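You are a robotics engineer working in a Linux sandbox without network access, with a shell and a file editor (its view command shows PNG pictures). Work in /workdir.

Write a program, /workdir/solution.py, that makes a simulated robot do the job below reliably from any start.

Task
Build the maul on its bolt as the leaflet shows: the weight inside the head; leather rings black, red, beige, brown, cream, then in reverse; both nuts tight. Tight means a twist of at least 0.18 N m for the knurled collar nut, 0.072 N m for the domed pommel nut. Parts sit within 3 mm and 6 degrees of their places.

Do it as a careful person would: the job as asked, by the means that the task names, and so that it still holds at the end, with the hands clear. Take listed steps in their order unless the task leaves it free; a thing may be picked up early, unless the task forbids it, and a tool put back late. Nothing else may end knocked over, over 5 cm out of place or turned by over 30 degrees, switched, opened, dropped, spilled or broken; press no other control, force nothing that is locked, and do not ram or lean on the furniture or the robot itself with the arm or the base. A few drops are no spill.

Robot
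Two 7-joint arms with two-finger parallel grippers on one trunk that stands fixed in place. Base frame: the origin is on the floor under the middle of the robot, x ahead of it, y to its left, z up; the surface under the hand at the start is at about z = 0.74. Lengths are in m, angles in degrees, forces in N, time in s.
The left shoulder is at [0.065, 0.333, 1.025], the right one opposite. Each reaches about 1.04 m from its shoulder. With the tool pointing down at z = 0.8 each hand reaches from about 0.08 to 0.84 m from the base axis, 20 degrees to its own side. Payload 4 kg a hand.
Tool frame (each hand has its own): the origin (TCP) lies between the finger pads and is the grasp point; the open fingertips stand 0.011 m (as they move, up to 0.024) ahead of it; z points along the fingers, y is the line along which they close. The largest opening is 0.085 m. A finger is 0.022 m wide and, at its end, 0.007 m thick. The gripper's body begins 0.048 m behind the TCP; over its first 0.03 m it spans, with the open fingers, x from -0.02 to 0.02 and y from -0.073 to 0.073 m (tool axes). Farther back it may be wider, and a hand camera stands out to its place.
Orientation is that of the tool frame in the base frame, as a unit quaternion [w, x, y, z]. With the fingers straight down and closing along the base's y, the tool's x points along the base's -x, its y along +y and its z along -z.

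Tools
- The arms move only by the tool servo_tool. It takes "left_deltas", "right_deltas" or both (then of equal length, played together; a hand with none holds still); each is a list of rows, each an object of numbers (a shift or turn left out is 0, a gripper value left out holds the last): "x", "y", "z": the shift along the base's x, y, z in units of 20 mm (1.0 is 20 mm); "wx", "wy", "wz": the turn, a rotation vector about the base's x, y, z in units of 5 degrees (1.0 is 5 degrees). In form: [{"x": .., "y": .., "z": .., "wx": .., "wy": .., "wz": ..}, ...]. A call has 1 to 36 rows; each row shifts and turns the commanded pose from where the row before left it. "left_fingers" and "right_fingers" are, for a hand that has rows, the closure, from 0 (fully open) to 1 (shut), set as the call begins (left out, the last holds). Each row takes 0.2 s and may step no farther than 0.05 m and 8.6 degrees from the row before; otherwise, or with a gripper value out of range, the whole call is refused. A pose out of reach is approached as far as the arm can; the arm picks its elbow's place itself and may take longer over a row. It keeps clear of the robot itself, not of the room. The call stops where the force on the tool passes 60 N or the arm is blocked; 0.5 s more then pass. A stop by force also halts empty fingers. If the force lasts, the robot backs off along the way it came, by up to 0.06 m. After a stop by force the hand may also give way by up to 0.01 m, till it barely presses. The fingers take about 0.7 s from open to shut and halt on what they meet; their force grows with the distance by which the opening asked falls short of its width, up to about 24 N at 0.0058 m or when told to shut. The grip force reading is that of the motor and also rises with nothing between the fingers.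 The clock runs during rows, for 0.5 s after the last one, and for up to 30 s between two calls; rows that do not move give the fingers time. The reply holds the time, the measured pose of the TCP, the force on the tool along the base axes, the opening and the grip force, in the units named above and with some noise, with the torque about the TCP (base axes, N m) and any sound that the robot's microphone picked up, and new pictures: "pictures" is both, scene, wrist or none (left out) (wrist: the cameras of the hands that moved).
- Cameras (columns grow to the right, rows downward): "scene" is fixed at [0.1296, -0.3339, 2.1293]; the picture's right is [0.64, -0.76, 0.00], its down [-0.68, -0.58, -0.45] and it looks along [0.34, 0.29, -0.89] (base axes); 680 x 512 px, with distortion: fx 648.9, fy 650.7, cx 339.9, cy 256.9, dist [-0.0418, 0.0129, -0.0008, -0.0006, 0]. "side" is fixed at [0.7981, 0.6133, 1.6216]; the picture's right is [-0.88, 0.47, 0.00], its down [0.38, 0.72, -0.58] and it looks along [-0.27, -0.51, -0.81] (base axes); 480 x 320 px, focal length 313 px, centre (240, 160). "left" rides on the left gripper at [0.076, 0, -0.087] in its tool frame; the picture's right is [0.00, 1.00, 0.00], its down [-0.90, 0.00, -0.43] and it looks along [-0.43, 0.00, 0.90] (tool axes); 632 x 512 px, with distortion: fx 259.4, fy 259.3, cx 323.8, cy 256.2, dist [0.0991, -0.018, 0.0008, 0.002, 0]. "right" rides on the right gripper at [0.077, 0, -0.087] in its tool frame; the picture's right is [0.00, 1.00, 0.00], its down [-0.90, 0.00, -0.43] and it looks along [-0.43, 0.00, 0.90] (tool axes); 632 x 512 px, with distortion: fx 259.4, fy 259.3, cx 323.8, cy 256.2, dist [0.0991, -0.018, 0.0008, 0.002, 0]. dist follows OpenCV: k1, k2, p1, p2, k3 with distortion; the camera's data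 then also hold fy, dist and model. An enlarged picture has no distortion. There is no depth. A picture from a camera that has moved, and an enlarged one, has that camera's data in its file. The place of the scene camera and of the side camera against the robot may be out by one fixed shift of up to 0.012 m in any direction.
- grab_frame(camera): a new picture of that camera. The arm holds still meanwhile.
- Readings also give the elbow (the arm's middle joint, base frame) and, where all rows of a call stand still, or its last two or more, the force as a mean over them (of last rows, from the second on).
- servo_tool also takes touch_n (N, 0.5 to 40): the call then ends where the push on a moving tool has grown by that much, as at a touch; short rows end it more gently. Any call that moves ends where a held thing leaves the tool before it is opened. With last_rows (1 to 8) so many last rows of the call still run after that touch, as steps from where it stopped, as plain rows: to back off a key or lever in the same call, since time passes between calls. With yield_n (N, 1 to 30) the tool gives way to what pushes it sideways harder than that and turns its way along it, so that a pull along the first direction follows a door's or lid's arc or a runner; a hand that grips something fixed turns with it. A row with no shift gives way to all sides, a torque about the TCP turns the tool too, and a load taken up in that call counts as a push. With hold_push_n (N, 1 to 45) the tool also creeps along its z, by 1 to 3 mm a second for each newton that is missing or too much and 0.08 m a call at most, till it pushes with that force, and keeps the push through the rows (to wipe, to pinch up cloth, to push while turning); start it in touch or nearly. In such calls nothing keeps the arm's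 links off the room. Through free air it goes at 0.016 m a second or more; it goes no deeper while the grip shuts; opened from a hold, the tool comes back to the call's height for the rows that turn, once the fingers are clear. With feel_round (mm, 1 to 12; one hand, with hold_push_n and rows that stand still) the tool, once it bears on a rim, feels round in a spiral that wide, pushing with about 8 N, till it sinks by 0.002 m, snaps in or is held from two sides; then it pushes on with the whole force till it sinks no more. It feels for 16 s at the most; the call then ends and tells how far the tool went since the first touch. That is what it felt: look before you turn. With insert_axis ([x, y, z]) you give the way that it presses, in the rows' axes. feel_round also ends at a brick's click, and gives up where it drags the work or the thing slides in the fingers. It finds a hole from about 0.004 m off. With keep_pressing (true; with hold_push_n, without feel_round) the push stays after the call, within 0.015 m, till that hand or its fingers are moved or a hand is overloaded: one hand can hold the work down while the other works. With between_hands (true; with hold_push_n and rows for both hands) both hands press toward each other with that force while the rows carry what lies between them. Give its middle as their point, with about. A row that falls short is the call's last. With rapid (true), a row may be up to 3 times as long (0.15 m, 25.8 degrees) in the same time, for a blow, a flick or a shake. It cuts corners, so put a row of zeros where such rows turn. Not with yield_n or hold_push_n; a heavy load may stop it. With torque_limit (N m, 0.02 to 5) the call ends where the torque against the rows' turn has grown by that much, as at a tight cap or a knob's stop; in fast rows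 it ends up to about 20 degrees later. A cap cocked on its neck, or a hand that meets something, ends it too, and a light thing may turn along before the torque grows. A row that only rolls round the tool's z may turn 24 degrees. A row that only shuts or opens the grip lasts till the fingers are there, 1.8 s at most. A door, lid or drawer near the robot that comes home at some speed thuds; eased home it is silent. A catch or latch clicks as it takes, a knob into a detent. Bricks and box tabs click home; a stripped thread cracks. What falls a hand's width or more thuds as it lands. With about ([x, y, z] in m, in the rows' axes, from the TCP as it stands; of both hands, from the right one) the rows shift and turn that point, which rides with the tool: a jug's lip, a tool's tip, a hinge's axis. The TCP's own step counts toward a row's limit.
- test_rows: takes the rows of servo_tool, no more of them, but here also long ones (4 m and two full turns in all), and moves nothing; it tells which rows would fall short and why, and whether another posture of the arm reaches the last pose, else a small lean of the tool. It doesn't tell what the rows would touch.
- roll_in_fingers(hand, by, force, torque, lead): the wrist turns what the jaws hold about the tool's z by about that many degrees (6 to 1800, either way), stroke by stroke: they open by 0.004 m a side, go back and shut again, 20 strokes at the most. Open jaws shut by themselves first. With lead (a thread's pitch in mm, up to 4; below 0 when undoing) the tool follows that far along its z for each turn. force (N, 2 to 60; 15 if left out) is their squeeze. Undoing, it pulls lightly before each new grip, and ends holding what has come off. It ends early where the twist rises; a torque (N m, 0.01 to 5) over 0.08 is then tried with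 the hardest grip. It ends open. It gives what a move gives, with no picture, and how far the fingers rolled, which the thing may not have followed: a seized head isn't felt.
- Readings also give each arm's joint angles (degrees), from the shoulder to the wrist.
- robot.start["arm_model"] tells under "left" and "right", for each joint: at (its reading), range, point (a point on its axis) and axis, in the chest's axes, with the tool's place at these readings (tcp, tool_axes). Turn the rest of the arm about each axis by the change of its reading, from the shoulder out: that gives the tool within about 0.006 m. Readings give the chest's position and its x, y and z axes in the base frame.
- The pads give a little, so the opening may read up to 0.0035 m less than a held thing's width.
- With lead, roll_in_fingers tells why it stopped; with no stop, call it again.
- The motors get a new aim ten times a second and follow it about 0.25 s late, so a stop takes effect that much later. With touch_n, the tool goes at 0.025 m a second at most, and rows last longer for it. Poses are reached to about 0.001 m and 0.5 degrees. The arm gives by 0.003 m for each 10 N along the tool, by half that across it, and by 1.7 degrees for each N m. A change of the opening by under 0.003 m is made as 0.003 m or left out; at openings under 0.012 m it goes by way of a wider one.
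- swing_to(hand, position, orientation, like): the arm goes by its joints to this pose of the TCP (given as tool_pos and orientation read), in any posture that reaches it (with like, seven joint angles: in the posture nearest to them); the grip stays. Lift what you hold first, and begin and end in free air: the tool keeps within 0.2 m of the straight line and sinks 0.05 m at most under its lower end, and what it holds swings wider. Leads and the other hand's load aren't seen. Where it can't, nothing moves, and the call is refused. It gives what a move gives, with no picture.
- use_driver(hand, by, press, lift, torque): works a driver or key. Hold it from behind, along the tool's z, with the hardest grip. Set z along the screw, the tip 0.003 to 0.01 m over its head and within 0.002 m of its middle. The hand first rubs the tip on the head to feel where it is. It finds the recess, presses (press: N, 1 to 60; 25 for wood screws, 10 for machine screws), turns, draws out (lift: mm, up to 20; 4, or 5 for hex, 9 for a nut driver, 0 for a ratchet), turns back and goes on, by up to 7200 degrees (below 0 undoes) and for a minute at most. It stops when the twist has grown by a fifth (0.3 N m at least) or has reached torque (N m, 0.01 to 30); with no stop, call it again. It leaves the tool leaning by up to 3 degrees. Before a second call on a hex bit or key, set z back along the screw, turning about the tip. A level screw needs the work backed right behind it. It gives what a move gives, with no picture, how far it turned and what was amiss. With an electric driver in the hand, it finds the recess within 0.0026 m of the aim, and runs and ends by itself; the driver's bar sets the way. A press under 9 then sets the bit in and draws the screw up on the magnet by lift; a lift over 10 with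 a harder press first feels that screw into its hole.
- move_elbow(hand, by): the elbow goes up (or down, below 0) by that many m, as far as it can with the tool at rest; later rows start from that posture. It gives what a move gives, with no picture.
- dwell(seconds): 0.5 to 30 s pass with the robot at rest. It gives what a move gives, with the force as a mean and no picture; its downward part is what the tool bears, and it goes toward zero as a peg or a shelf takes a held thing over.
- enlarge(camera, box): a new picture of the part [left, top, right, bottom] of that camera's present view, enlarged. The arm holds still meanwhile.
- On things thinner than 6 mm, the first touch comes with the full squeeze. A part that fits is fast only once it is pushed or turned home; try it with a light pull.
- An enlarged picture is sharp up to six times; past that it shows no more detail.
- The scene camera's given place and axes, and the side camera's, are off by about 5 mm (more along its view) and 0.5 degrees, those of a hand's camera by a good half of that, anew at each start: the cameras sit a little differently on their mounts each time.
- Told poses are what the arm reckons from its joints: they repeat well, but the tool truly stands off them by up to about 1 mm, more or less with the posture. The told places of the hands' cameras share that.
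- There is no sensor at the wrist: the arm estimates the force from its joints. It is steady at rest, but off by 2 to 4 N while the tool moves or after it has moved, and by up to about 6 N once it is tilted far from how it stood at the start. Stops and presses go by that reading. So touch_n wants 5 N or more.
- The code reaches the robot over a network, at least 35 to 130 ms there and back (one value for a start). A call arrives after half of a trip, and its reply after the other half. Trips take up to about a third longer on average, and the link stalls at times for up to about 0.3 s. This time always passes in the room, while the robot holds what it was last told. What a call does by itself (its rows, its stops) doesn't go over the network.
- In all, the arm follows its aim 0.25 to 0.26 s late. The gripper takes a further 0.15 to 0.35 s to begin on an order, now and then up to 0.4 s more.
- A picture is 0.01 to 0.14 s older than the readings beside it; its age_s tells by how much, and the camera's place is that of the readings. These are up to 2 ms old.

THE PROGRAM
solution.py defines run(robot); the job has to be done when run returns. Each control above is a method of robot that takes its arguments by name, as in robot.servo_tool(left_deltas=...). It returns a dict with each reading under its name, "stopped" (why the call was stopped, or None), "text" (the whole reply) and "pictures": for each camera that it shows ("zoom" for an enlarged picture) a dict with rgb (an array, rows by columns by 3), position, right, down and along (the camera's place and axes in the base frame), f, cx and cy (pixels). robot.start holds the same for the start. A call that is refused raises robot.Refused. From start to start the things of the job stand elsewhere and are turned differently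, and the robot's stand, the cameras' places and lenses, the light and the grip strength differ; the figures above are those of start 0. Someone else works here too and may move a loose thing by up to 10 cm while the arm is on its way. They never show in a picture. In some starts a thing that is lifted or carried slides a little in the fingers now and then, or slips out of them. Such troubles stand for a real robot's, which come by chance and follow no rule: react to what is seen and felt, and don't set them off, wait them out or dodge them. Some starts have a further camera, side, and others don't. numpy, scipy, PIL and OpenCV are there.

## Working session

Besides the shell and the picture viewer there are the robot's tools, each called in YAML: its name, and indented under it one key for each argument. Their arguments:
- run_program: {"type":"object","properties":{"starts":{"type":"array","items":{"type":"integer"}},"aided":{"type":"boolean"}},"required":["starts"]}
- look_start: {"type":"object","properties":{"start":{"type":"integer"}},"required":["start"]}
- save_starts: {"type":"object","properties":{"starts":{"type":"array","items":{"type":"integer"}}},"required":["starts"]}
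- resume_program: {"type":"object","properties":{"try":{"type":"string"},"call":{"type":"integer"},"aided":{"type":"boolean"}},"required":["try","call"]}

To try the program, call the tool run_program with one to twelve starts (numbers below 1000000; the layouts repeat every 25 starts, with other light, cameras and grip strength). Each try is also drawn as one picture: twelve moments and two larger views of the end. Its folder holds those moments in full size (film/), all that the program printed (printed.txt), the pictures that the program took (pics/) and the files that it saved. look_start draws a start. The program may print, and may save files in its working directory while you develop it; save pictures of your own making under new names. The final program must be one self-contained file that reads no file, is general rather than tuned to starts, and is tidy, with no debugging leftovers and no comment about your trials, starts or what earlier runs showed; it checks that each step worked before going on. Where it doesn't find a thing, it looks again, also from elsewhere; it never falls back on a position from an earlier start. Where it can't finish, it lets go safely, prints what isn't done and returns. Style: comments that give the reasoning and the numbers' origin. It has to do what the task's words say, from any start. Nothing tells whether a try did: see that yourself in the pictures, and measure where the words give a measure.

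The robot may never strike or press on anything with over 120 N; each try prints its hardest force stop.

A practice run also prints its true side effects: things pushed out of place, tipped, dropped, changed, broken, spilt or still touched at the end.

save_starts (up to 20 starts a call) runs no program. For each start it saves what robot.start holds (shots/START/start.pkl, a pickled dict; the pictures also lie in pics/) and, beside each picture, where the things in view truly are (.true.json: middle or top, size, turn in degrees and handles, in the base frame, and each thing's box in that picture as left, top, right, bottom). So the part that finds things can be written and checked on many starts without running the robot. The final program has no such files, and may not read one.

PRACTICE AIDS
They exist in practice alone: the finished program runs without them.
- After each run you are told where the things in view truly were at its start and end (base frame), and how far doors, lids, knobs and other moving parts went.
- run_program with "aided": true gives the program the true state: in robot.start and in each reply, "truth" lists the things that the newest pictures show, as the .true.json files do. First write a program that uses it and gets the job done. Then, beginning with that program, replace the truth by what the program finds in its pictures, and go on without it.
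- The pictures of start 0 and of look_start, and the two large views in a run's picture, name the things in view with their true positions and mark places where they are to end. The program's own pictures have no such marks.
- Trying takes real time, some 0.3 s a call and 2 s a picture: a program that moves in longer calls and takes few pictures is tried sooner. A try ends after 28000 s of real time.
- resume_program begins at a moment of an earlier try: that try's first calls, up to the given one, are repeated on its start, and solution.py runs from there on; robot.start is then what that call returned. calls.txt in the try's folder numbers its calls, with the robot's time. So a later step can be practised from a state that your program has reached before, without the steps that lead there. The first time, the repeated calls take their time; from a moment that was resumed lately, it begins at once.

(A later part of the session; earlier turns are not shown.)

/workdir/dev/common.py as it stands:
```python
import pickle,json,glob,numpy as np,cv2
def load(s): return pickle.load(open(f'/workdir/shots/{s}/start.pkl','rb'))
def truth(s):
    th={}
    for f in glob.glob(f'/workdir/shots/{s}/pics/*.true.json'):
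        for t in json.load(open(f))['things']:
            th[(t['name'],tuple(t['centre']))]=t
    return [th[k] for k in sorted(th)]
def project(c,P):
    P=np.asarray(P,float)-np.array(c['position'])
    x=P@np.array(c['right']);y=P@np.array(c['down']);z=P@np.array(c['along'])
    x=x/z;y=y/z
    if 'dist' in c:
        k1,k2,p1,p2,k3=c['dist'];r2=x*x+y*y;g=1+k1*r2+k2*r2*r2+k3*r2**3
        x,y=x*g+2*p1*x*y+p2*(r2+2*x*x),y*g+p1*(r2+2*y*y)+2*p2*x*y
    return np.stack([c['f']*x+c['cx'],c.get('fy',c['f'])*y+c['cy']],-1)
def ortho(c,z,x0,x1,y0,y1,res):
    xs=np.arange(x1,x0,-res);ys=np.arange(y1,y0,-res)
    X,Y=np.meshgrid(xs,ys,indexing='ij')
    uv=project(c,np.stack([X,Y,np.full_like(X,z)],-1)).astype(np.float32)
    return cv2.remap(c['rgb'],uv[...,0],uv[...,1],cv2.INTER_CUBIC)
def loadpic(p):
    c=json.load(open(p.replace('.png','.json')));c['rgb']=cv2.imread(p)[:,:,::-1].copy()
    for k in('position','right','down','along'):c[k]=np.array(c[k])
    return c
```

run_program:
  starts: [3,12,14,22,23,33]
  aided: true

```text
start 3: the program ran to its end; ended at 172 s after 148 calls; force stops 0; side effects: none; picture: runs/016_start3/film.png
truly, at the start (base frame, m): brass head plate middle [0.627, 0.222, 0.759], turned -89.0 degrees; nylon head middle [0.741, 0.243, 0.774], turned -122.0 degrees; brass head plate middle [0.718, 0.144, 0.759], turned -89.0 degrees; steel weight middle [0.634, -0.03, 0.755], turned -178.0 degrees; black leather ring middle [0.419, -0.351, 0.745], turned 161.0 degrees; red leather ring middle [0.449, 0.141, 0.745], turned 63.0 degrees; beige leather ring middle [0.707, -0.368, 0.753], turned -10.0 degrees; brown leather ring middle [0.571, 0.084, 0.753], turned -2.0 degrees; cream leather ring middle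 [0.616, -0.377, 0.753], turned -144.0 degrees; cream leather ring middle [0.527, 0.206, 0.753], turned 27.0 degrees; brown leather ring middle [0.56, -0.499, 0.753], turned 140.0 degrees; beige leather ring middle [0.586, -0.291, 0.753], turned -55.0 degrees; red leather ring middle [0.494, -0.513, 0.751], turned -86.0 degrees; black leather ring middle [0.426, 0.027, 0.745], turned 129.0 degrees; butt washer middle [0.625, -0.465, 0.758], turned -90.0 degrees; knurled collar nut middle [0.615, 0.158, 0.754], turned 90.0 degrees
truly, at the end (base frame, m): brass head plate middle [0.627, 0.222, 0.759], turned -89.0 degrees; nylon head middle [0.741, 0.243, 0.774], turned -122.0 degrees; brass head plate middle [0.718, 0.144, 0.759], turned -89.0 degrees; steel weight middle [0.634, -0.03, 0.755], turned -178.0 degrees; black leather ring middle [0.419, -0.351, 0.745], turned 161.0 degrees; red leather ring middle [0.449, 0.141, 0.745], turned 63.0 degrees; beige leather ring middle [0.707, -0.368, 0.753], turned -10.0 degrees; brown leather ring middle [0.571, 0.084, 0.753], turned -2.0 degrees; cream leather ring middle [0.616, -0.377, 0.753], turned -144.0 degrees; cream leather ring middle [0.527, 0.206, 0.753], turned 27.0 degrees; brown leather ring middle [0.56, -0.499, 0.753], turned 140.0 degrees; beige leather ring middle [0.586, -0.291, 0.753], turned -55.0 degrees; red leather ring middle [0.494, -0.513, 0.751], turned -86.0 degrees; black leather ring middle [0.426, 0.027, 0.745], turned 129.0 degrees; butt washer middle [0.625, -0.465, 0.758], turned -90.0 degrees; knurled collar nut middle [0.615, 0.158, 0.754], turned 90.0 degrees
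62 16 171.4

start 12: the program ran to its end; ended at 193 s after 150 calls; force stops 0; side effects: none; picture: runs/016_start12/film.png
truly, at the start (base frame, m): brass head plate middle [0.625, 0.325, 0.759], turned -90.0 degrees; nylon head middle [0.752, 0.377, 0.771], turned -2.0 degrees; brass head plate middle [0.715, 0.245, 0.759], turned -90.0 degrees; steel weight middle [0.708, 0.087, 0.755], turned 179.0 degrees; black leather ring middle [0.384, -0.277, 0.745], turned 93.0 degrees; red leather ring middle [0.522, 0.307, 0.753], turned -133.0 degrees; beige leather ring middle [0.703, -0.182, 0.753], turned 157.0 degrees; brown leather ring middle [0.638, 0.138, 0.753], turned 134.0 degrees; cream leather ring middle [0.648, -0.171, 0.753], turned 0.0 degrees; cream leather ring middle [0.449, 0.243, 0.745], turned -84.0 degrees; brown leather ring middle [0.479, -0.165, 0.75], turned 51.0 degrees; beige leather ring middle [0.567, -0.351, 0.753], turned -154.0 degrees; red leather ring middle [0.486, -0.244, 0.752], turned 67.0 degrees; black leather ring middle [0.493, 0.164, 0.753], turned 99.0 degrees; butt washer middle [0.625, -0.365, 0.758], turned -90.0 degrees; knurled collar nut middle [0.626, 0.266, 0.754], turned -116.0 degrees
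truly, at the end (base frame, m): brass head plate middle [0.625, 0.325, 0.759], turned -90.0 degrees; nylon head middle [0.752, 0.377, 0.771], turned -2.0 degrees; brass head plate middle [0.715, 0.245, 0.759], turned -90.0 degrees; steel weight middle [0.708, 0.087, 0.755], turned 179.0 degrees; black leather ring middle [0.384, -0.277, 0.745], turned 93.0 degrees; red leather ring middle [0.522, 0.307, 0.753], turned -133.0 degrees; beige leather ring middle [0.703, -0.182, 0.753], turned 157.0 degrees; brown leather ring middle [0.638, 0.138, 0.753], turned 134.0 degrees; cream leather ring middle [0.648, -0.171, 0.753], turned 0.0 degrees; cream leather ring middle [0.449, 0.243, 0.745], turned -84.0 degrees; brown leather ring middle [0.479, -0.165, 0.75], turned 51.0 degrees; beige leather ring middle [0.567, -0.351, 0.753], turned -154.0 degrees; red leather ring middle [0.486, -0.244, 0.752], turned 67.0 degrees; black leather ring middle [0.493, 0.164, 0.753], turned 99.0 degrees; butt washer middle [0.625, -0.365, 0.758], turned -90.0 degrees; knurled collar nut middle [0.626, 0.266, 0.754], turned -116.0 degrees
62 16 193.3

start 14: the program ran to its end; ended at 176 s after 150 calls; force stops 0; side effects: none; picture: runs/016_start14/film.png
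truly, at the start (base frame, m): brass head plate middle [0.675, 0.175, 0.759], turned -90.0 degrees; nylon head middle [0.765, 0.175, 0.774], turned -90.0 degrees; brass head plate middle [0.765, 0.095, 0.759], turned -90.0 degrees; steel weight middle [0.792, -0.018, 0.774], turned 92.0 degrees; black leather ring middle [0.423, -0.49, 0.745], turned 160.0 degrees; red leather ring middle [0.445, -0.012, 0.745], turned -141.0 degrees; beige leather ring middle [0.744, -0.443, 0.753], turned 165.0 degrees; brown leather ring middle [0.636, 0.003, 0.753], turned -15.0 degrees; cream leather ring middle [0.705, -0.311, 0.753], turned -143.0 degrees; cream leather ring middle [0.56, -0.014, 0.753], turned -143.0 degrees; brown leather ring middle [0.486, -0.316, 0.745], turned -82.0 degrees; beige leather ring middle [0.668, -0.379, 0.753], turned -89.0 degrees; red leather ring middle [0.566, -0.437, 0.753], turned 3.0 degrees; black leather ring middle [0.508, 0.071, 0.745], turned 52.0 degrees; butt washer middle [0.675, -0.515, 0.758], turned -90.0 degrees; knurled collar nut middle [0.706, 0.007, 0.754], turned -31.0 degrees
truly, at the end (base frame, m): brass head plate middle [0.675, 0.175, 0.759], turned -90.0 degrees; nylon head middle [0.765, 0.175, 0.774], turned -90.0 degrees; brass head plate middle [0.765, 0.095, 0.759], turned -90.0 degrees; steel weight middle [0.792, -0.018, 0.774], turned 92.0 degrees; black leather ring middle [0.423, -0.49, 0.745], turned 160.0 degrees; red leather ring middle [0.445, -0.012, 0.745], turned -141.0 degrees; beige leather ring middle [0.744, -0.443, 0.753], turned 165.0 degrees; brown leather ring middle [0.636, 0.003, 0.753], turned -15.0 degrees; cream leather ring middle [0.705, -0.311, 0.753], turned -143.0 degrees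; cream leather ring middle [0.56, -0.014, 0.753], turned -143.0 degrees; brown leather ring middle [0.486, -0.316, 0.745], turned -82.0 degrees; beige leather ring middle [0.668, -0.379, 0.753], turned -89.0 degrees; red leather ring middle [0.566, -0.437, 0.753], turned 3.0 degrees; black leather ring middle [0.508, 0.071, 0.745], turned 52.0 degrees; butt washer middle [0.675, -0.515, 0.758], turned -90.0 degrees; knurled collar nut middle [0.706, 0.007, 0.754], turned -31.0 degrees
62 16 175.6

start 22: the program ran to its end; ended at 191 s after 150 calls; force stops 0; side effects: none; picture: runs/016_start22/film.png
truly, at the start (base frame, m): brass head plate middle [0.625, 0.325, 0.759], turned -90.0 degrees; nylon head middle [0.698, 0.386, 0.771], turned 175.0 degrees; brass head plate middle [0.715, 0.245, 0.759], turned -90.0 degrees; steel weight middle [0.685, 0.184, 0.774], turned 59.0 degrees; black leather ring middle [0.439, -0.245, 0.745], turned 58.0 degrees; red leather ring middle [0.377, 0.131, 0.745], turned -28.0 degrees; beige leather ring middle [0.591, -0.312, 0.753], turned 145.0 degrees; brown leather ring middle [0.623, 0.238, 0.753], turned -120.0 degrees; cream leather ring middle [0.691, -0.376, 0.753], turned -31.0 degrees; cream leather ring middle [0.333, 0.195, 0.745], turned 76.0 degrees; brown leather ring middle [0.38, -0.258, 0.745], turned -87.0 degrees; beige leather ring middle [0.612, -0.189, 0.753], turned 44.0 degrees; red leather ring middle [0.486, -0.186, 0.751], turned -156.0 degrees; black leather ring middle [0.396, 0.348, 0.745], turned -28.0 degrees; butt washer middle [0.625, -0.365, 0.758], turned -90.0 degrees; knurled collar nut middle [0.621, 0.111, 0.751], turned 109.0 degrees
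truly, at the end (base frame, m): brass head plate middle [0.625, 0.325, 0.759], turned -90.0 degrees; nylon head middle [0.698, 0.386, 0.771], turned 175.0 degrees; brass head plate middle [0.715, 0.245, 0.759], turned -90.0 degrees; steel weight middle [0.685, 0.184, 0.774], turned 59.0 degrees; black leather ring middle [0.439, -0.245, 0.745], turned 58.0 degrees; red leather ring middle [0.377, 0.131, 0.745], turned -28.0 degrees; beige leather ring middle [0.591, -0.312, 0.753], turned 145.0 degrees; brown leather ring middle [0.623, 0.238, 0.753], turned -120.0 degrees; cream leather ring middle [0.691, -0.376, 0.753], turned -31.0 degrees; cream leather ring middle [0.333, 0.195, 0.745], turned 76.0 degrees; brown leather ring middle [0.38, -0.258, 0.745], turned -87.0 degrees; beige leather ring middle [0.612, -0.189, 0.753], turned 44.0 degrees; red leather ring middle [0.486, -0.186, 0.751], turned -156.0 degrees; black leather ring middle [0.396, 0.348, 0.745], turned -28.0 degrees; butt washer middle [0.625, -0.365, 0.758], turned -90.0 degrees; knurled collar nut middle [0.621, 0.111, 0.751], turned 109.0 degrees
62 16 191.3

start 23: the program ran to its end; ended at 192 s after 150 calls; force stops 0; side effects: none; picture: runs/016_start23/film.png
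truly, at the start (base frame, m): brass head plate middle [0.675, 0.375, 0.759], turned -90.0 degrees; nylon head middle [0.765, 0.375, 0.774], turned -90.0 degrees; brass head plate middle [0.765, 0.295, 0.759], turned -90.0 degrees; steel weight middle [0.802, 0.198, 0.774], turned 53.0 degrees; black leather ring middle [0.551, -0.281, 0.753], turned 13.0 degrees; red leather ring middle [0.499, 0.17, 0.745], turned -68.0 degrees; beige leather ring middle [0.753, -0.181, 0.753], turned -57.0 degrees; brown leather ring middle [0.675, 0.215, 0.753], turned -90.0 degrees; cream leather ring middle [0.691, -0.247, 0.753], turned -117.0 degrees; cream leather ring middle [0.604, 0.181, 0.753], turned 129.0 degrees; brown leather ring middle [0.537, -0.196, 0.751], turned -114.0 degrees; beige leather ring middle [0.617, -0.359, 0.753], turned 91.0 degrees; red leather ring middle [0.484, -0.125, 0.745], turned -159.0 degrees; black leather ring middle [0.533, 0.354, 0.75], turned -113.0 degrees; butt washer middle [0.68, -0.324, 0.758], turned -89.0 degrees; knurled collar nut middle [0.626, 0.277, 0.754], turned -103.0 degrees
truly, at the end (base frame, m): brass head plate middle [0.675, 0.375, 0.759], turned -90.0 degrees; nylon head middle [0.765, 0.375, 0.774], turned -90.0 degrees; brass head plate middle [0.765, 0.295, 0.759], turned -90.0 degrees; steel weight middle [0.802, 0.198, 0.774], turned 53.0 degrees; black leather ring middle [0.551, -0.281, 0.753], turned 13.0 degrees; red leather ring middle [0.499, 0.17, 0.745], turned -68.0 degrees; beige leather ring middle [0.753, -0.181, 0.753], turned -57.0 degrees; brown leather ring middle [0.675, 0.215, 0.753], turned -90.0 degrees; cream leather ring middle [0.691, -0.247, 0.753], turned -117.0 degrees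; cream leather ring middle [0.604, 0.181, 0.753], turned 129.0 degrees; brown leather ring middle [0.537, -0.196, 0.751], turned -114.0 degrees; beige leather ring middle [0.617, -0.359, 0.753], turned 91.0 degrees; red leather ring middle [0.484, -0.125, 0.745], turned -159.0 degrees; black leather ring middle [0.533, 0.354, 0.75], turned -113.0 degrees; butt washer middle [0.68, -0.324, 0.758], turned -89.0 degrees; knurled collar nut middle [0.626, 0.277, 0.754], turned -103.0 degrees
62 16 191.8

start 33: the program ran to its end; ended at 200 s after 150 calls; force stops 0; side effects: none; picture: runs/016_start33/film.png
truly, at the start (base frame, m): brass head plate middle [0.627, 0.326, 0.759], turned -90.0 degrees; nylon head middle [0.698, 0.311, 0.774], turned 90.0 degrees; brass head plate middle [0.718, 0.247, 0.759], turned -90.0 degrees; steel weight middle [0.729, 0.138, 0.774], turned 13.0 degrees; black leather ring middle [0.484, -0.308, 0.75], turned -27.0 degrees; red leather ring middle [0.49, 0.129, 0.752], turned 151.0 degrees; beige leather ring middle [0.717, -0.283, 0.753], turned 19.0 degrees; brown leather ring middle [0.608, 0.134, 0.753], turned 92.0 degrees; cream leather ring middle [0.617, -0.175, 0.753], turned -78.0 degrees; cream leather ring middle [0.449, 0.333, 0.745], turned 56.0 degrees; brown leather ring middle [0.553, -0.405, 0.753], turned -57.0 degrees; beige leather ring middle [0.637, -0.311, 0.753], turned 45.0 degrees; red leather ring middle [0.393, -0.368, 0.745], turned -39.0 degrees; black leather ring middle [0.417, 0.169, 0.745], turned -163.0 degrees; butt washer middle [0.626, -0.375, 0.758], turned -90.0 degrees; knurled collar nut middle [0.644, 0.224, 0.754], turned -126.0 degrees
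truly, at the end (base frame, m): brass head plate middle [0.627, 0.326, 0.759], turned -90.0 degrees; nylon head middle [0.698, 0.311, 0.774], turned 90.0 degrees; brass head plate middle [0.718, 0.247, 0.759], turned -90.0 degrees; steel weight middle [0.729, 0.138, 0.774], turned 13.0 degrees; black leather ring middle [0.484, -0.308, 0.75], turned -27.0 degrees; red leather ring middle [0.49, 0.129, 0.752], turned 151.0 degrees; beige leather ring middle [0.717, -0.283, 0.753], turned 19.0 degrees; brown leather ring middle [0.608, 0.134, 0.753], turned 92.0 degrees; cream leather ring middle [0.617, -0.175, 0.753], turned -78.0 degrees; cream leather ring middle [0.449, 0.333, 0.745], turned 56.0 degrees; brown leather ring middle [0.553, -0.405, 0.753], turned -57.0 degrees; beige leather ring middle [0.637, -0.311, 0.753], turned 45.0 degrees; red leather ring middle [0.393, -0.368, 0.745], turned -39.0 degrees; black leather ring middle [0.417, 0.169, 0.745], turned -163.0 degrees; butt washer middle [0.626, -0.375, 0.758], turned -90.0 degrees; knurled collar nut middle [0.644, 0.224, 0.754], turned -126.0 degrees
62 16 200.3
```

```bash
cd /workdir; ls runs | tail -6
```

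```text
016_start12
016_start14
016_start22
016_start23
016_start3
016_start33
```

```bash
cd /workdir; cat > dev/data.py <<'EOF'
import pickle,cv2,numpy as np,glob
def dataset(s):
    d=pickle.load(open(glob.glob(f'/workdir/runs/016_start{s}/data.pkl')[0],'rb'))
    for e in d['log']:
        e['cam']['rgb']=cv2.imdecode(e['png'],1)
    return d
STARTS=[3,12,14,22,23,33]
def sheet(ims,cols,out,sc=1.0,labels=None):
    H=max(i.shape[0] for i in ims);W=max(i.shape[1] for i in ims);T=[]
    for k,i in enumerate(ims):
        if i.ndim==2: i=np.dstack([i]*3)
        t=np.zeros((H,W,3),np.uint8);t[:i.shape[0],:i.shape[1]]=i
        t=cv2.resize(t,None,fx=sc,fy=sc,interpolation=cv2.INTER_AREA if sc<1 else cv2.INTER_CUBIC)
        if labels: cv2.putText(t,str(labels[k]),(3,12),0,0.42,(255,255,0),1)
        T.append(t)
    while len(T)%cols:T.append(T[0]*0)
    cv2.imwrite('/workdir/view/'+out,np.vstack([np.hstack(T[i:i+cols]) for i in range(0,len(T),cols)])[:,:,::-1])
EOF
cd dev; python3 -c "
from data import *
ims=[]
for s in STARTS:
    d=dataset(s); ims+=[e['cam']['rgb'] for e in d['log'] if e['tag'] in('near','far')][ (s%2)::2]
sheet(ims,4,'m.png',0.62)
print({k:v for k,v in d['log'][0]['cam'].items() if k!='rgb'}); print({k:(v if k!='rgb' else v.shape) for k,v in d['log'][1]['cam'].items()})
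"
```

```text
{'position': array([0.457 , 0.2794, 1.1412]), 'right': array([-0.0034, -1.    , -0.0025]), 'down': array([-0.9725,  0.0026,  0.2328]), 'along': array([-0.2328,  0.0031, -0.9725]), 'f': 259.4, 'cx': 323.8, 'cy': 256.2, 'fy': 259.3, 'dist': array([ 0.0991, -0.018 ,  0.0008,  0.002 ,  0.    ]), 'model': 'radial', 'age_s': 0.03}
{'position': array([0.4571, 0.2794, 1.1411]), 'right': array([-0.0033, -1.    , -0.0025]), 'down': array([-0.9724,  0.0026,  0.2329]), 'along': array([-0.2329,  0.0031, -0.9724]), 'f': 1102.1, 'cx': -158.2, 'cy': -6.8, 'age_s': 0.017, 'rgb': (511, 632, 3)}
```

View /workdir/view/m.png

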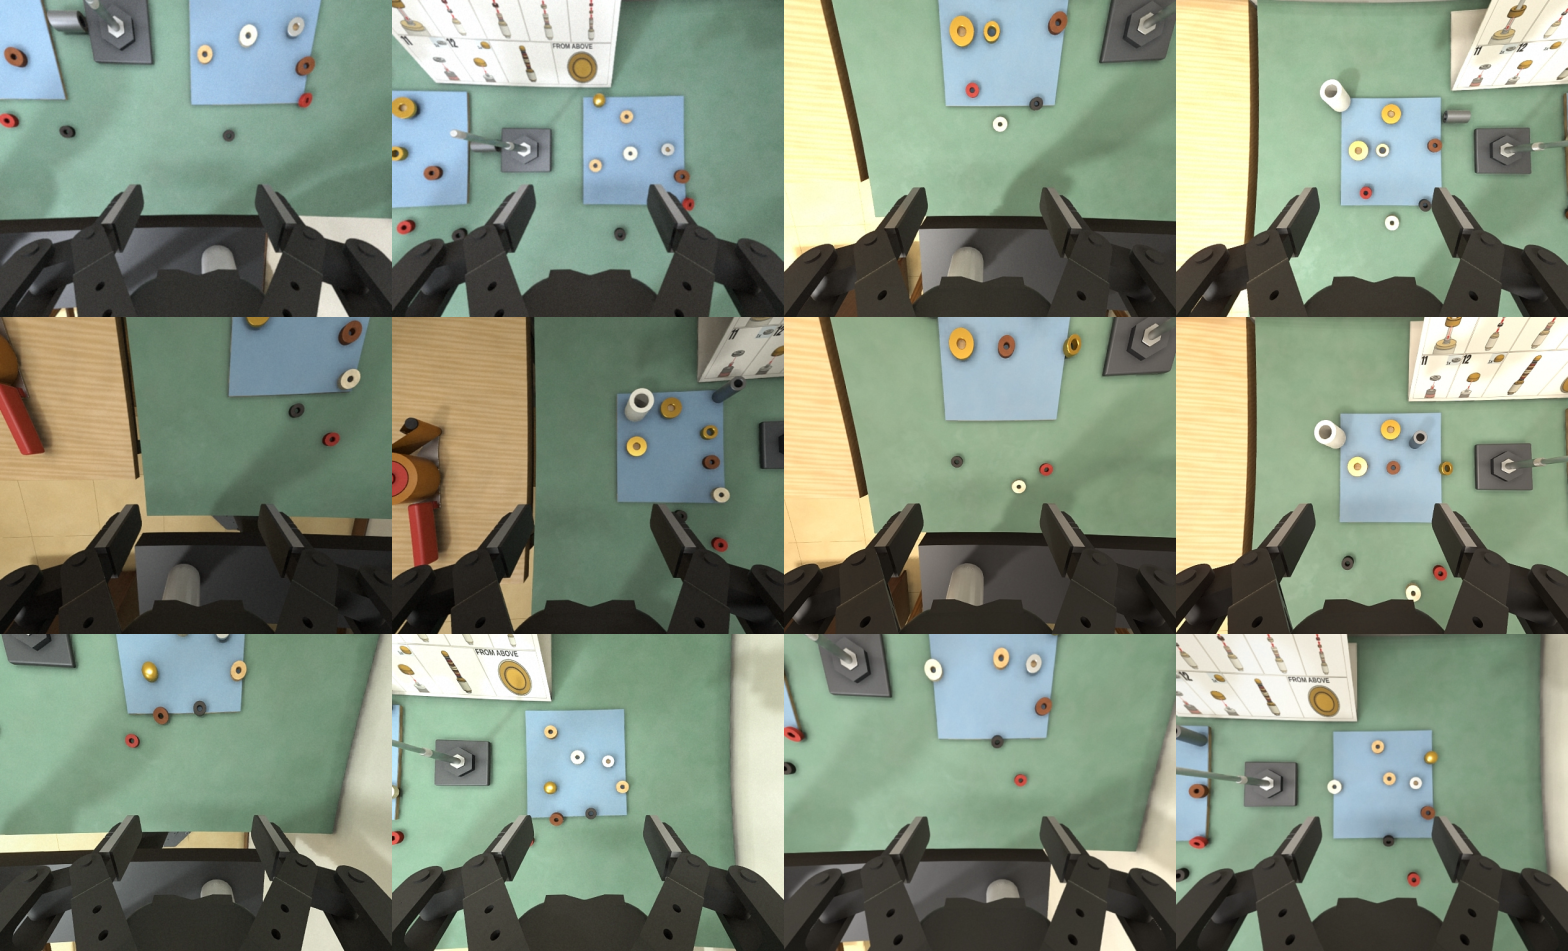

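```bash
cd /workdir/dev; python3 -c "
from data import *
from common import project
ims=[];lab=[]
def red(im):
    f=cv2.GaussianBlur(im.astype(np.float32),(0,0),1.2)+6
    return np.log(f[...,0]/f[...,1])
for s in STARTS:
    d=dataset(s)
    for n in('steel','black','butt','knurl'):
        es=[e for e in d['log'] if e['tag'] in('z1','z2') and e['truth']['name'].startswith(n)][:2]
        for e in es[:(2 if n=='steel' else 1)]:
            im=e['cam']['rgb'][60:450,120:510]; ims+=[im,np.clip((red(im)+0.5)*255/0.7,0,255).astype(np.uint8)]; lab+=[s,'']
sheet(ims,10,'m.png',0.4,lab)
"
```

```text
(no output)
```

View /workdir/view/m.png

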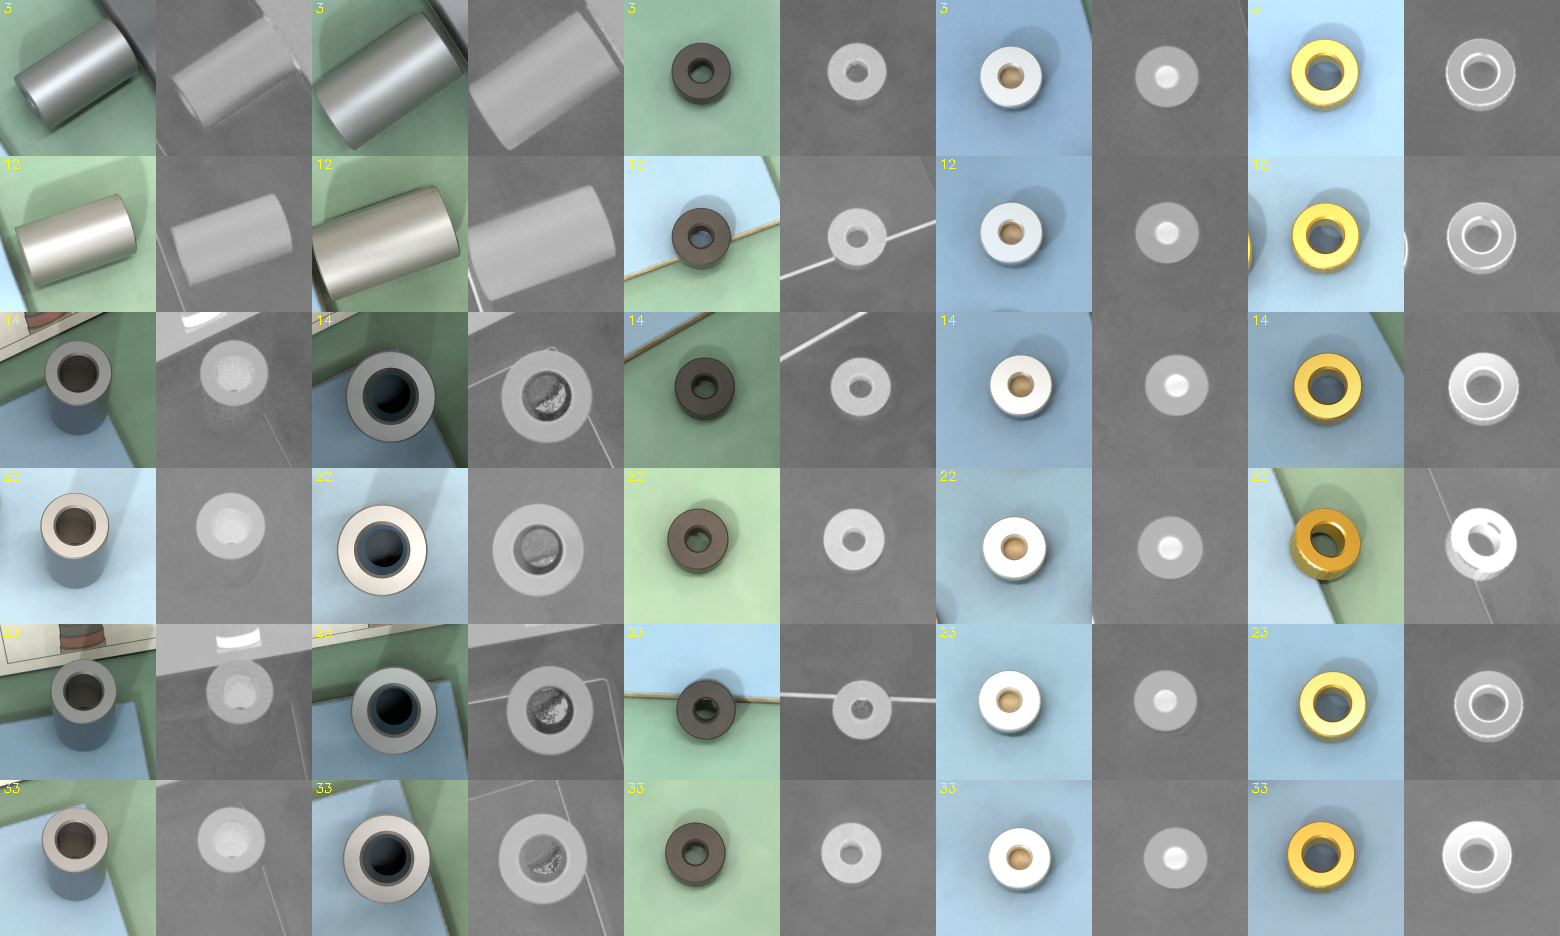

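```bash
cd /workdir/dev; python3 -c "
from data import *
ims=[]
for s in (3,12,14):
    d=dataset(s)
    ims+=[e['cam']['rgb'] for e in d['log'] if e['tag']=='pad'][:4:3]
for s in (3,14,22):
    d=dataset(s)
    ims+=[e['cam']['rgb'] for e in d['log'] if e['tag']=='bolt'][(s%2)*5:][:5]+[ims[0]*0]
sheet(ims,6,'m.png',0.42)
"
```

```text
(no output)
```

View /workdir/view/m.png

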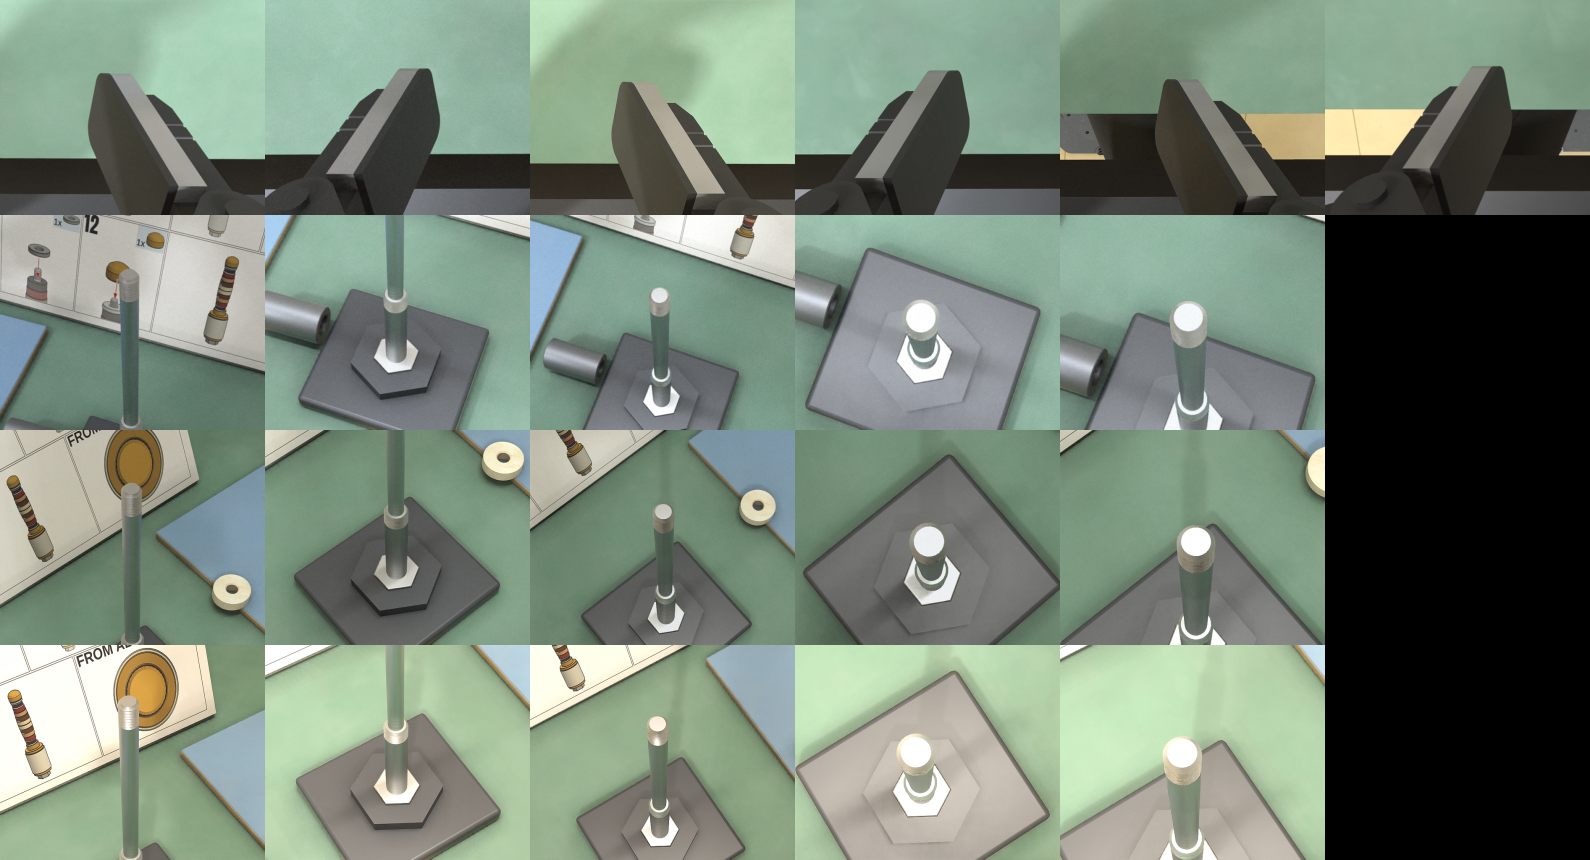

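```bash
mkdir -p /workdir/dev/src; cd /workdir/dev; cat > src/10_geometry.py <<'EOF'
import itertools
from dataclasses import dataclass

import cv2
import numpy as np
from scipy.spatial.transform import Rotation

MM = 0.001
UP = np.array([0.0, 0.0, 1.0])
TABLE = 0.740       # the task's table height
MAT = 0.748         # top of the two blue mats, triangulated from the hand cameras
FULL_OPEN = 0.085


# --------------------------------------------------------------------------- geometry

def unit(v):
    return v / (np.linalg.norm(v, axis=-1, keepdims=True) + 1e-12)


def rotation(vector):
    """Rotation matrix of a rotation vector in radians."""
    return cv2.Rodrigues(np.asarray(vector, float))[0]


def rotation_vector(matrix):
    return Rotation.from_matrix(matrix).as_rotvec()


def heading(azimuth):
    return np.array([np.cos(np.radians(azimuth)), np.sin(np.radians(azimuth)), 0.0])


def azimuth_of(v):
    return np.degrees(np.arctan2(v[1], v[0]))


def angle_between(a, b):
    return np.degrees(np.arccos(np.clip(a @ b, -1, 1)))


def apart(a, b):
    """Distance of two points as seen from above."""
    return np.hypot(a[0] - b[0], a[1] - b[1])


def at_height(point, z):
    return np.array([point[0], point[1], z])


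def across(axis):
    """Two unit vectors square to an axis and to each other."""
    first = unit(np.cross(axis, [0, 1, 0] if abs(axis[1]) < 0.9 else [1, 0, 0]))
    return first, np.cross(axis, first)


def leaning(azimuth, lean):
    """Tool axes with the fingers leaning from straight down toward the azimuth, the jaws
    closing level. With a positive lean the camera rides on the upper side."""
    ahead, sin, cos = heading(azimuth), np.sin(np.radians(lean)), np.cos(np.radians(lean))
    x, z = cos * ahead + sin * UP, sin * ahead - cos * UP
    return np.stack([x, np.cross(z, x), z], axis=1)


def fingertip(width):
    """Tool z of the fingertips. The pads ride on 57 mm links, which gives the task's
    11 mm when open and 24 mm when nearly shut."""
    return np.sqrt(0.057 ** 2 - (width / 2 - 0.005) ** 2) - 0.0325
EOF
cat > src/30_vision.py <<'EOF'


# --------------------------------------------------------------------------- pictures

class View:
    """A hand camera's picture as log brightness, redness and blueness.

    The green table and the blue mats happen to share one redness, log(R/G), in sun and
    in shade, and every part is redder than that; so redness outlines the parts.
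    """

    def __init__(self, picture, offset=np.zeros(3)):
        self.axes = np.array([picture["right"], picture["down"], picture["along"]], float)
        self.eye = np.array(picture["position"]) + offset @ self.axes
        self.focal = np.array([picture["f"], picture.get("fy", picture["f"])])
        self.middle = np.array([picture["cx"], picture["cy"]])
        self.lens = picture.get("dist")
        # The added 8 counts keep the grain of dark pixels from passing for colour.
        light = np.log(cv2.GaussianBlur(picture["rgb"].astype(np.float32), (0, 0), 0.8) + 8)
        red, green, blue = light.transpose(2, 0, 1)
        self.tone = np.dstack([green, red - green, blue - green])

    def project(self, points):
        local = (points - self.eye) @ self.axes.T
        flat = local[..., :2] / np.maximum(local[..., 2:], 1e-3)
        if self.lens is not None:
            k1, k2, p1, p2 = self.lens[:4]
            x, y = flat[..., 0], flat[..., 1]
            r2 = np.minimum(x * x + y * y, 3.0)     # the polynomial folds back outside the picture
            gain = 1 + k1 * r2 + k2 * r2 * r2
            flat = np.stack([x * gain + 2 * p1 * x * y + p2 * (r2 + 2 * x * x),
                             y * gain + 2 * p2 * x * y + p1 * (r2 + 2 * y * y)], axis=-1)
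        return flat * self.focal + self.middle

    def sample(self, pixels, image=None):
        """Values at a 2-D array of pixel positions; NaN outside the picture."""
        pixels = pixels.astype(np.float32)
        return cv2.remap(self.tone if image is None else image, pixels[..., 0], pixels[..., 1],
                         cv2.INTER_LINEAR, borderValue=(np.nan,) * 4)

    def pixels_per_metre(self, point):
        return self.focal[0] / ((point - self.eye) @ self.axes[2])


# What counts as an edge, as weights on the step (inner side less outer side) in brightness,
# redness and blueness. The first row counts in that direction only, the second in either.
ANY_EDGE = np.array([[0, 0, 0], [1, 1.5, 1]])
REDDER = np.array([[0, 2.5, 0], [0, 0, 0]])
REDDER_OR_SHADED = np.array([[0, 2.5, 0], [0.7, 0, 0]])
BRIGHTER = np.array([[1.5, 0, 0], [0, 0, 0]])


def circle(centre, axis, radius, count=60):
    angles = np.arange(count) * 2 * np.pi / count
    u, v = across(axis)
    return centre + radius * (np.outer(np.cos(angles), u) + np.outer(np.sin(angles), v))


def loop_edges(view, points, cue):
    """A closed convex curve as edge samples: points, outward picture normals, cues."""
    pixels = view.project(points)
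    tangent = unit(np.roll(pixels, -1, axis=0) - np.roll(pixels, 1, axis=0))
    normals = tangent[:, ::-1] * [1, -1]
    if np.sum(normals * (pixels - pixels.mean(axis=0))) < 0:
        normals = -normals
    return points, normals, np.tile(cue, (len(points), 1, 1))


def outline_edges(view, points, cue, count=90):
    """Evenly spaced edge samples on the outline of the points' convex hull."""
    pixels = view.project(points)
    hull = cv2.convexHull(pixels.astype(np.float32), returnPoints=False)[:, 0]
    hull = np.append(hull, hull[0])
    length = np.append(0, np.cumsum(np.linalg.norm(np.diff(pixels[hull], axis=0), axis=1)))
    steps = np.arange(count) * length[-1] / count
    return loop_edges(view, np.stack([np.interp(steps, length, c) for c in points[hull].T], 1), cue)


def some(edges, keep):
    return tuple(column[keep] for column in edges)


def joined(groups):
    return tuple(np.concatenate(column) for column in zip(*groups))


def steps_along(view, pixels, normals, cues, reach):
    """Every edge that the picture shows along each normal: its distance and its clearness."""
    distance = np.arange(-reach - 2, reach + 3)
    profile = view.sample(pixels[:, None] + normals[:, None] * distance[:, None])
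    step = np.nan_to_num(profile[:, :-2] - profile[:, 2:])
    strength = np.hypot(np.maximum(np.sum(step * cues[:, None, 0], axis=2), 0),
                        np.linalg.norm(step * cues[:, None, 1], axis=2))
    before, peak, after = strength[:, :-2], strength[:, 1:-1], strength[:, 2:]
    is_peak = (peak >= before) & (peak > after)
    fraction = is_peak * 0.5 * (after - before) / np.maximum(2 * peak - before - after, 1e-6)
    # Steps of 10 % count half; the grain is about 2 %, a real rim 20 % and more.
    return distance[2:-2] + fraction, is_peak * peak ** 2 / (peak ** 2 + 0.1 ** 2)


@dataclass
class Fit:
    centre: np.ndarray
    axis: np.ndarray
    score: float = 0.0      # the share of the model's edges that the picture shows

    @property
    def tilt(self):
        return angle_between(self.axis, UP)


def fit_edges(view, model, guess, play, tilt_play, reach, finest=1.0):
    """Moves a model from a guessed pose until its edges lie on the picture's.

    model(centre, axis) gives edge samples. play (m, along the base axes) and tilt_play
    (degrees) say how far the guess may be out; reach (m) is how far edges are sought at
    first. The search narrows round by round, down to `finest` pixels, so that the two
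    edges of a chamfer first act as one and are then told apart.
    """
    centre, axis = guess.centre.copy(), guess.axis.copy()
    stiffness = 1 / np.append(np.ones(3) * play, [np.radians(tilt_play)] * 3) ** 2
    widest = max(reach * view.pixels_per_metre(centre), finest)
    rounds = 2 + int(2 * np.log2(widest / finest))
    for width in np.append(np.geomspace(widest, finest, rounds), finest):
        points, normals, cues = model(centre, axis)
        pixels = view.project(points)
        distance, clearness = steps_along(view, pixels, normals, cues, int(2.5 * width) + 1)
        moves = [np.eye(3)[i] for i in range(3)] + [np.cross(e, points - centre) for e in np.eye(3)]
        slope = np.stack([np.sum((view.project(points + 1e-5 * move) - pixels) * normals, 1) / 1e-5
                          for move in moves], axis=1)
        to_guess = np.append(guess.centre - centre, np.cross(axis, guess.axis))
        change = np.zeros(6)
        for _ in range(4):
            pull = clearness * np.exp(-0.5 * ((distance - (slope @ change)[:, None]) / width) ** 2)
            total = pull.sum(axis=1)
            target = (pull * distance).sum(axis=1) / (total + 1e-9)
            # Neighbouring samples err together, so all of them weigh as a dozen.
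            weight = total / (total + 0.3) * 12 / len(points) / width ** 2
            change = np.linalg.solve((slope.T * weight) @ slope + np.diag(stiffness),
                                     (slope.T * weight) @ target + stiffness * to_guess)
        centre, axis = centre + change[:3], rotation(change[3:]) @ axis
    return Fit(centre, axis, pull.max(axis=1).mean())


def camera_offset(view, tool_position, tool_axes):
    """Where the camera truly sits, less its told place, along the picture's axes.

    The told place is out by some 3 mm. The open fingertips are always in view and their
    size is given by the task, so their outline shows the error.
    """
    tip, corner = fingertip(FULL_OPEN), 3.5 * MM
    arc = np.linspace(0, np.pi / 2, 7)
    half = [(0.011 - corner * (1 - np.cos(a)), tip - corner * (1 - np.sin(a))) for a in arc]
    half.append((0.011, tip - 0.03))
    pads = [np.array([[s * x, side * (FULL_OPEN / 2 + y), z] for x, z in half for s in (1, -1)
                      for y in (0, 6.5 * MM)]) for side in (1, -1)]

    def fingertips(centre, _):
        edges = joined([outline_edges(view, centre + pad @ tool_axes.T, REDDER, 200) for pad in pads])
        return some(edges, (edges[0] - centre) @ tool_axes[:, 2] > tip - 0.009)

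    fit = fit_edges(view, fingertips, Fit(tool_position, UP), 5 * MM, 0.01, 4 * MM)
    return view.axes @ (tool_position - fit.centre), fit.score
EOF
cat > lib.py <<'EOF'
import glob
exec(''.join(open(f).read() for f in sorted(glob.glob('/workdir/dev/src/[1-8]*.py'))),globals())
EOF
cat > t7.py <<'EOF'
from lib import *
from data import *
np.set_printoptions(precision=2,suppress=True,linewidth=150)
A=[]
for s in STARTS:
    d=dataset(s)
    for h in('left','right'):
        o=[]
        for e in d['log']:
            if e['hand']==h and e['tag'] in('far','look'):
                v=View(e['cam']); off,sc=camera_offset(v,*e['pose']); o.append(np.r_[off*1000,sc])
        o=np.array(o); print(s,h,np.median(o,0),o.std(0),e['w']); A.append(np.median(o,0))
print(np.mean(A,0),np.std(A,0))
EOF
python3 t7.py
```

```text
3 left [1.41 0.74 3.64 0.57] [0.41 0.41 0.33 0.03] 0.0852
3 right [ 1.45  1.54 -0.14  0.56] [0.13 0.23 0.15 0.02] 0.0852
12 left [ 1.99 -1.74  1.37  0.64] [0.28 0.31 0.22 0.04] 0.0852
12 right [1.21 0.71 0.76 0.59] [0.15 0.35 0.22 0.05] 0.0852
14 left [ 0.53 -0.19  5.56  0.57] [0.98 0.39 2.24 0.05] 0.0853
14 right [-0.88  1.5  -0.93  0.55] [0.21 0.08 0.33 0.05] 0.0853
22 left [ 3.34 -0.06  5.76  0.64] [0.34 0.34 0.52 0.1 ] 0.0853
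22 right [ 1.49 -1.08  6.28  0.61] [0.86 0.36 2.25 0.11] 0.0853
23 left [-0.58 -0.92 -0.09  0.54] [0.42 0.47 0.29 0.04] 0.0853
23 right [ 2.79  2.77 -2.02  0.64] [0.22 0.25 0.17 0.05] 0.0853
33 left [2.31 1.66 2.78 0.56] [0.4  0.38 0.57 0.07] 0.0853
33 right [-0.13  2.39 -0.95  0.6 ] [0.33 0.23 0.55 0.06] 0.0853
[1.24 0.61 1.83 0.59] [1.25 1.37 2.78 0.03]
```

```bash
cd /workdir/dev; cat > t7.py <<'EOF'
from lib import *
from data import *
np.set_printoptions(precision=2,suppress=True,linewidth=150)
ims=[]
for s,h in((3,'right'),(12,'right'),(23,'left')):
    d=dataset(s)
    e=[e for e in d['log'] if e['hand']==h and e['tag']=='far'][0]; p,R=e['pose']
    off,sc=camera_offset(View(e['cam']),p,R)
    for e in [e for e in d['log'] if e['hand']==h and e['tag']=='pad']:
        v=View(e['cam'],off); p,R=e['pose']; im=cv2.resize(e['cam']['rgb'],None,fx=2.5,fy=2.5,interpolation=cv2.INTER_CUBIC)
        im=np.clip(255*(im/255.)**0.6,0,255).astype(np.uint8)
        tip, corner = fingertip(FULL_OPEN), 3.5 * MM
        arc = np.linspace(0, np.pi / 2, 7)
        half = [(0.011 - corner * (1 - np.cos(a)), tip - corner * (1 - np.sin(a))) for a in arc]+[(0.011,tip-z) for z in(0.01,0.02,0.03,0.0375)]
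        P=np.array([[s_ * x, side * (FULL_OPEN / 2 + y), z] for x, z in half for s_ in (1, -1) for y in (0, 6.5 * MM) for side in(1,-1)])
        uv=(v.project(p+P@R.T)+.5)*2.5-.5
        for u in uv: cv2.circle(im,tuple(np.round(u).astype(int)),2,(255,0,0),-1)
        ims.append(im[350:850,480:1100])
sheet(ims,3,'m.png',0.85)
EOF
python3 t7.py
```

```text
(no output)
```

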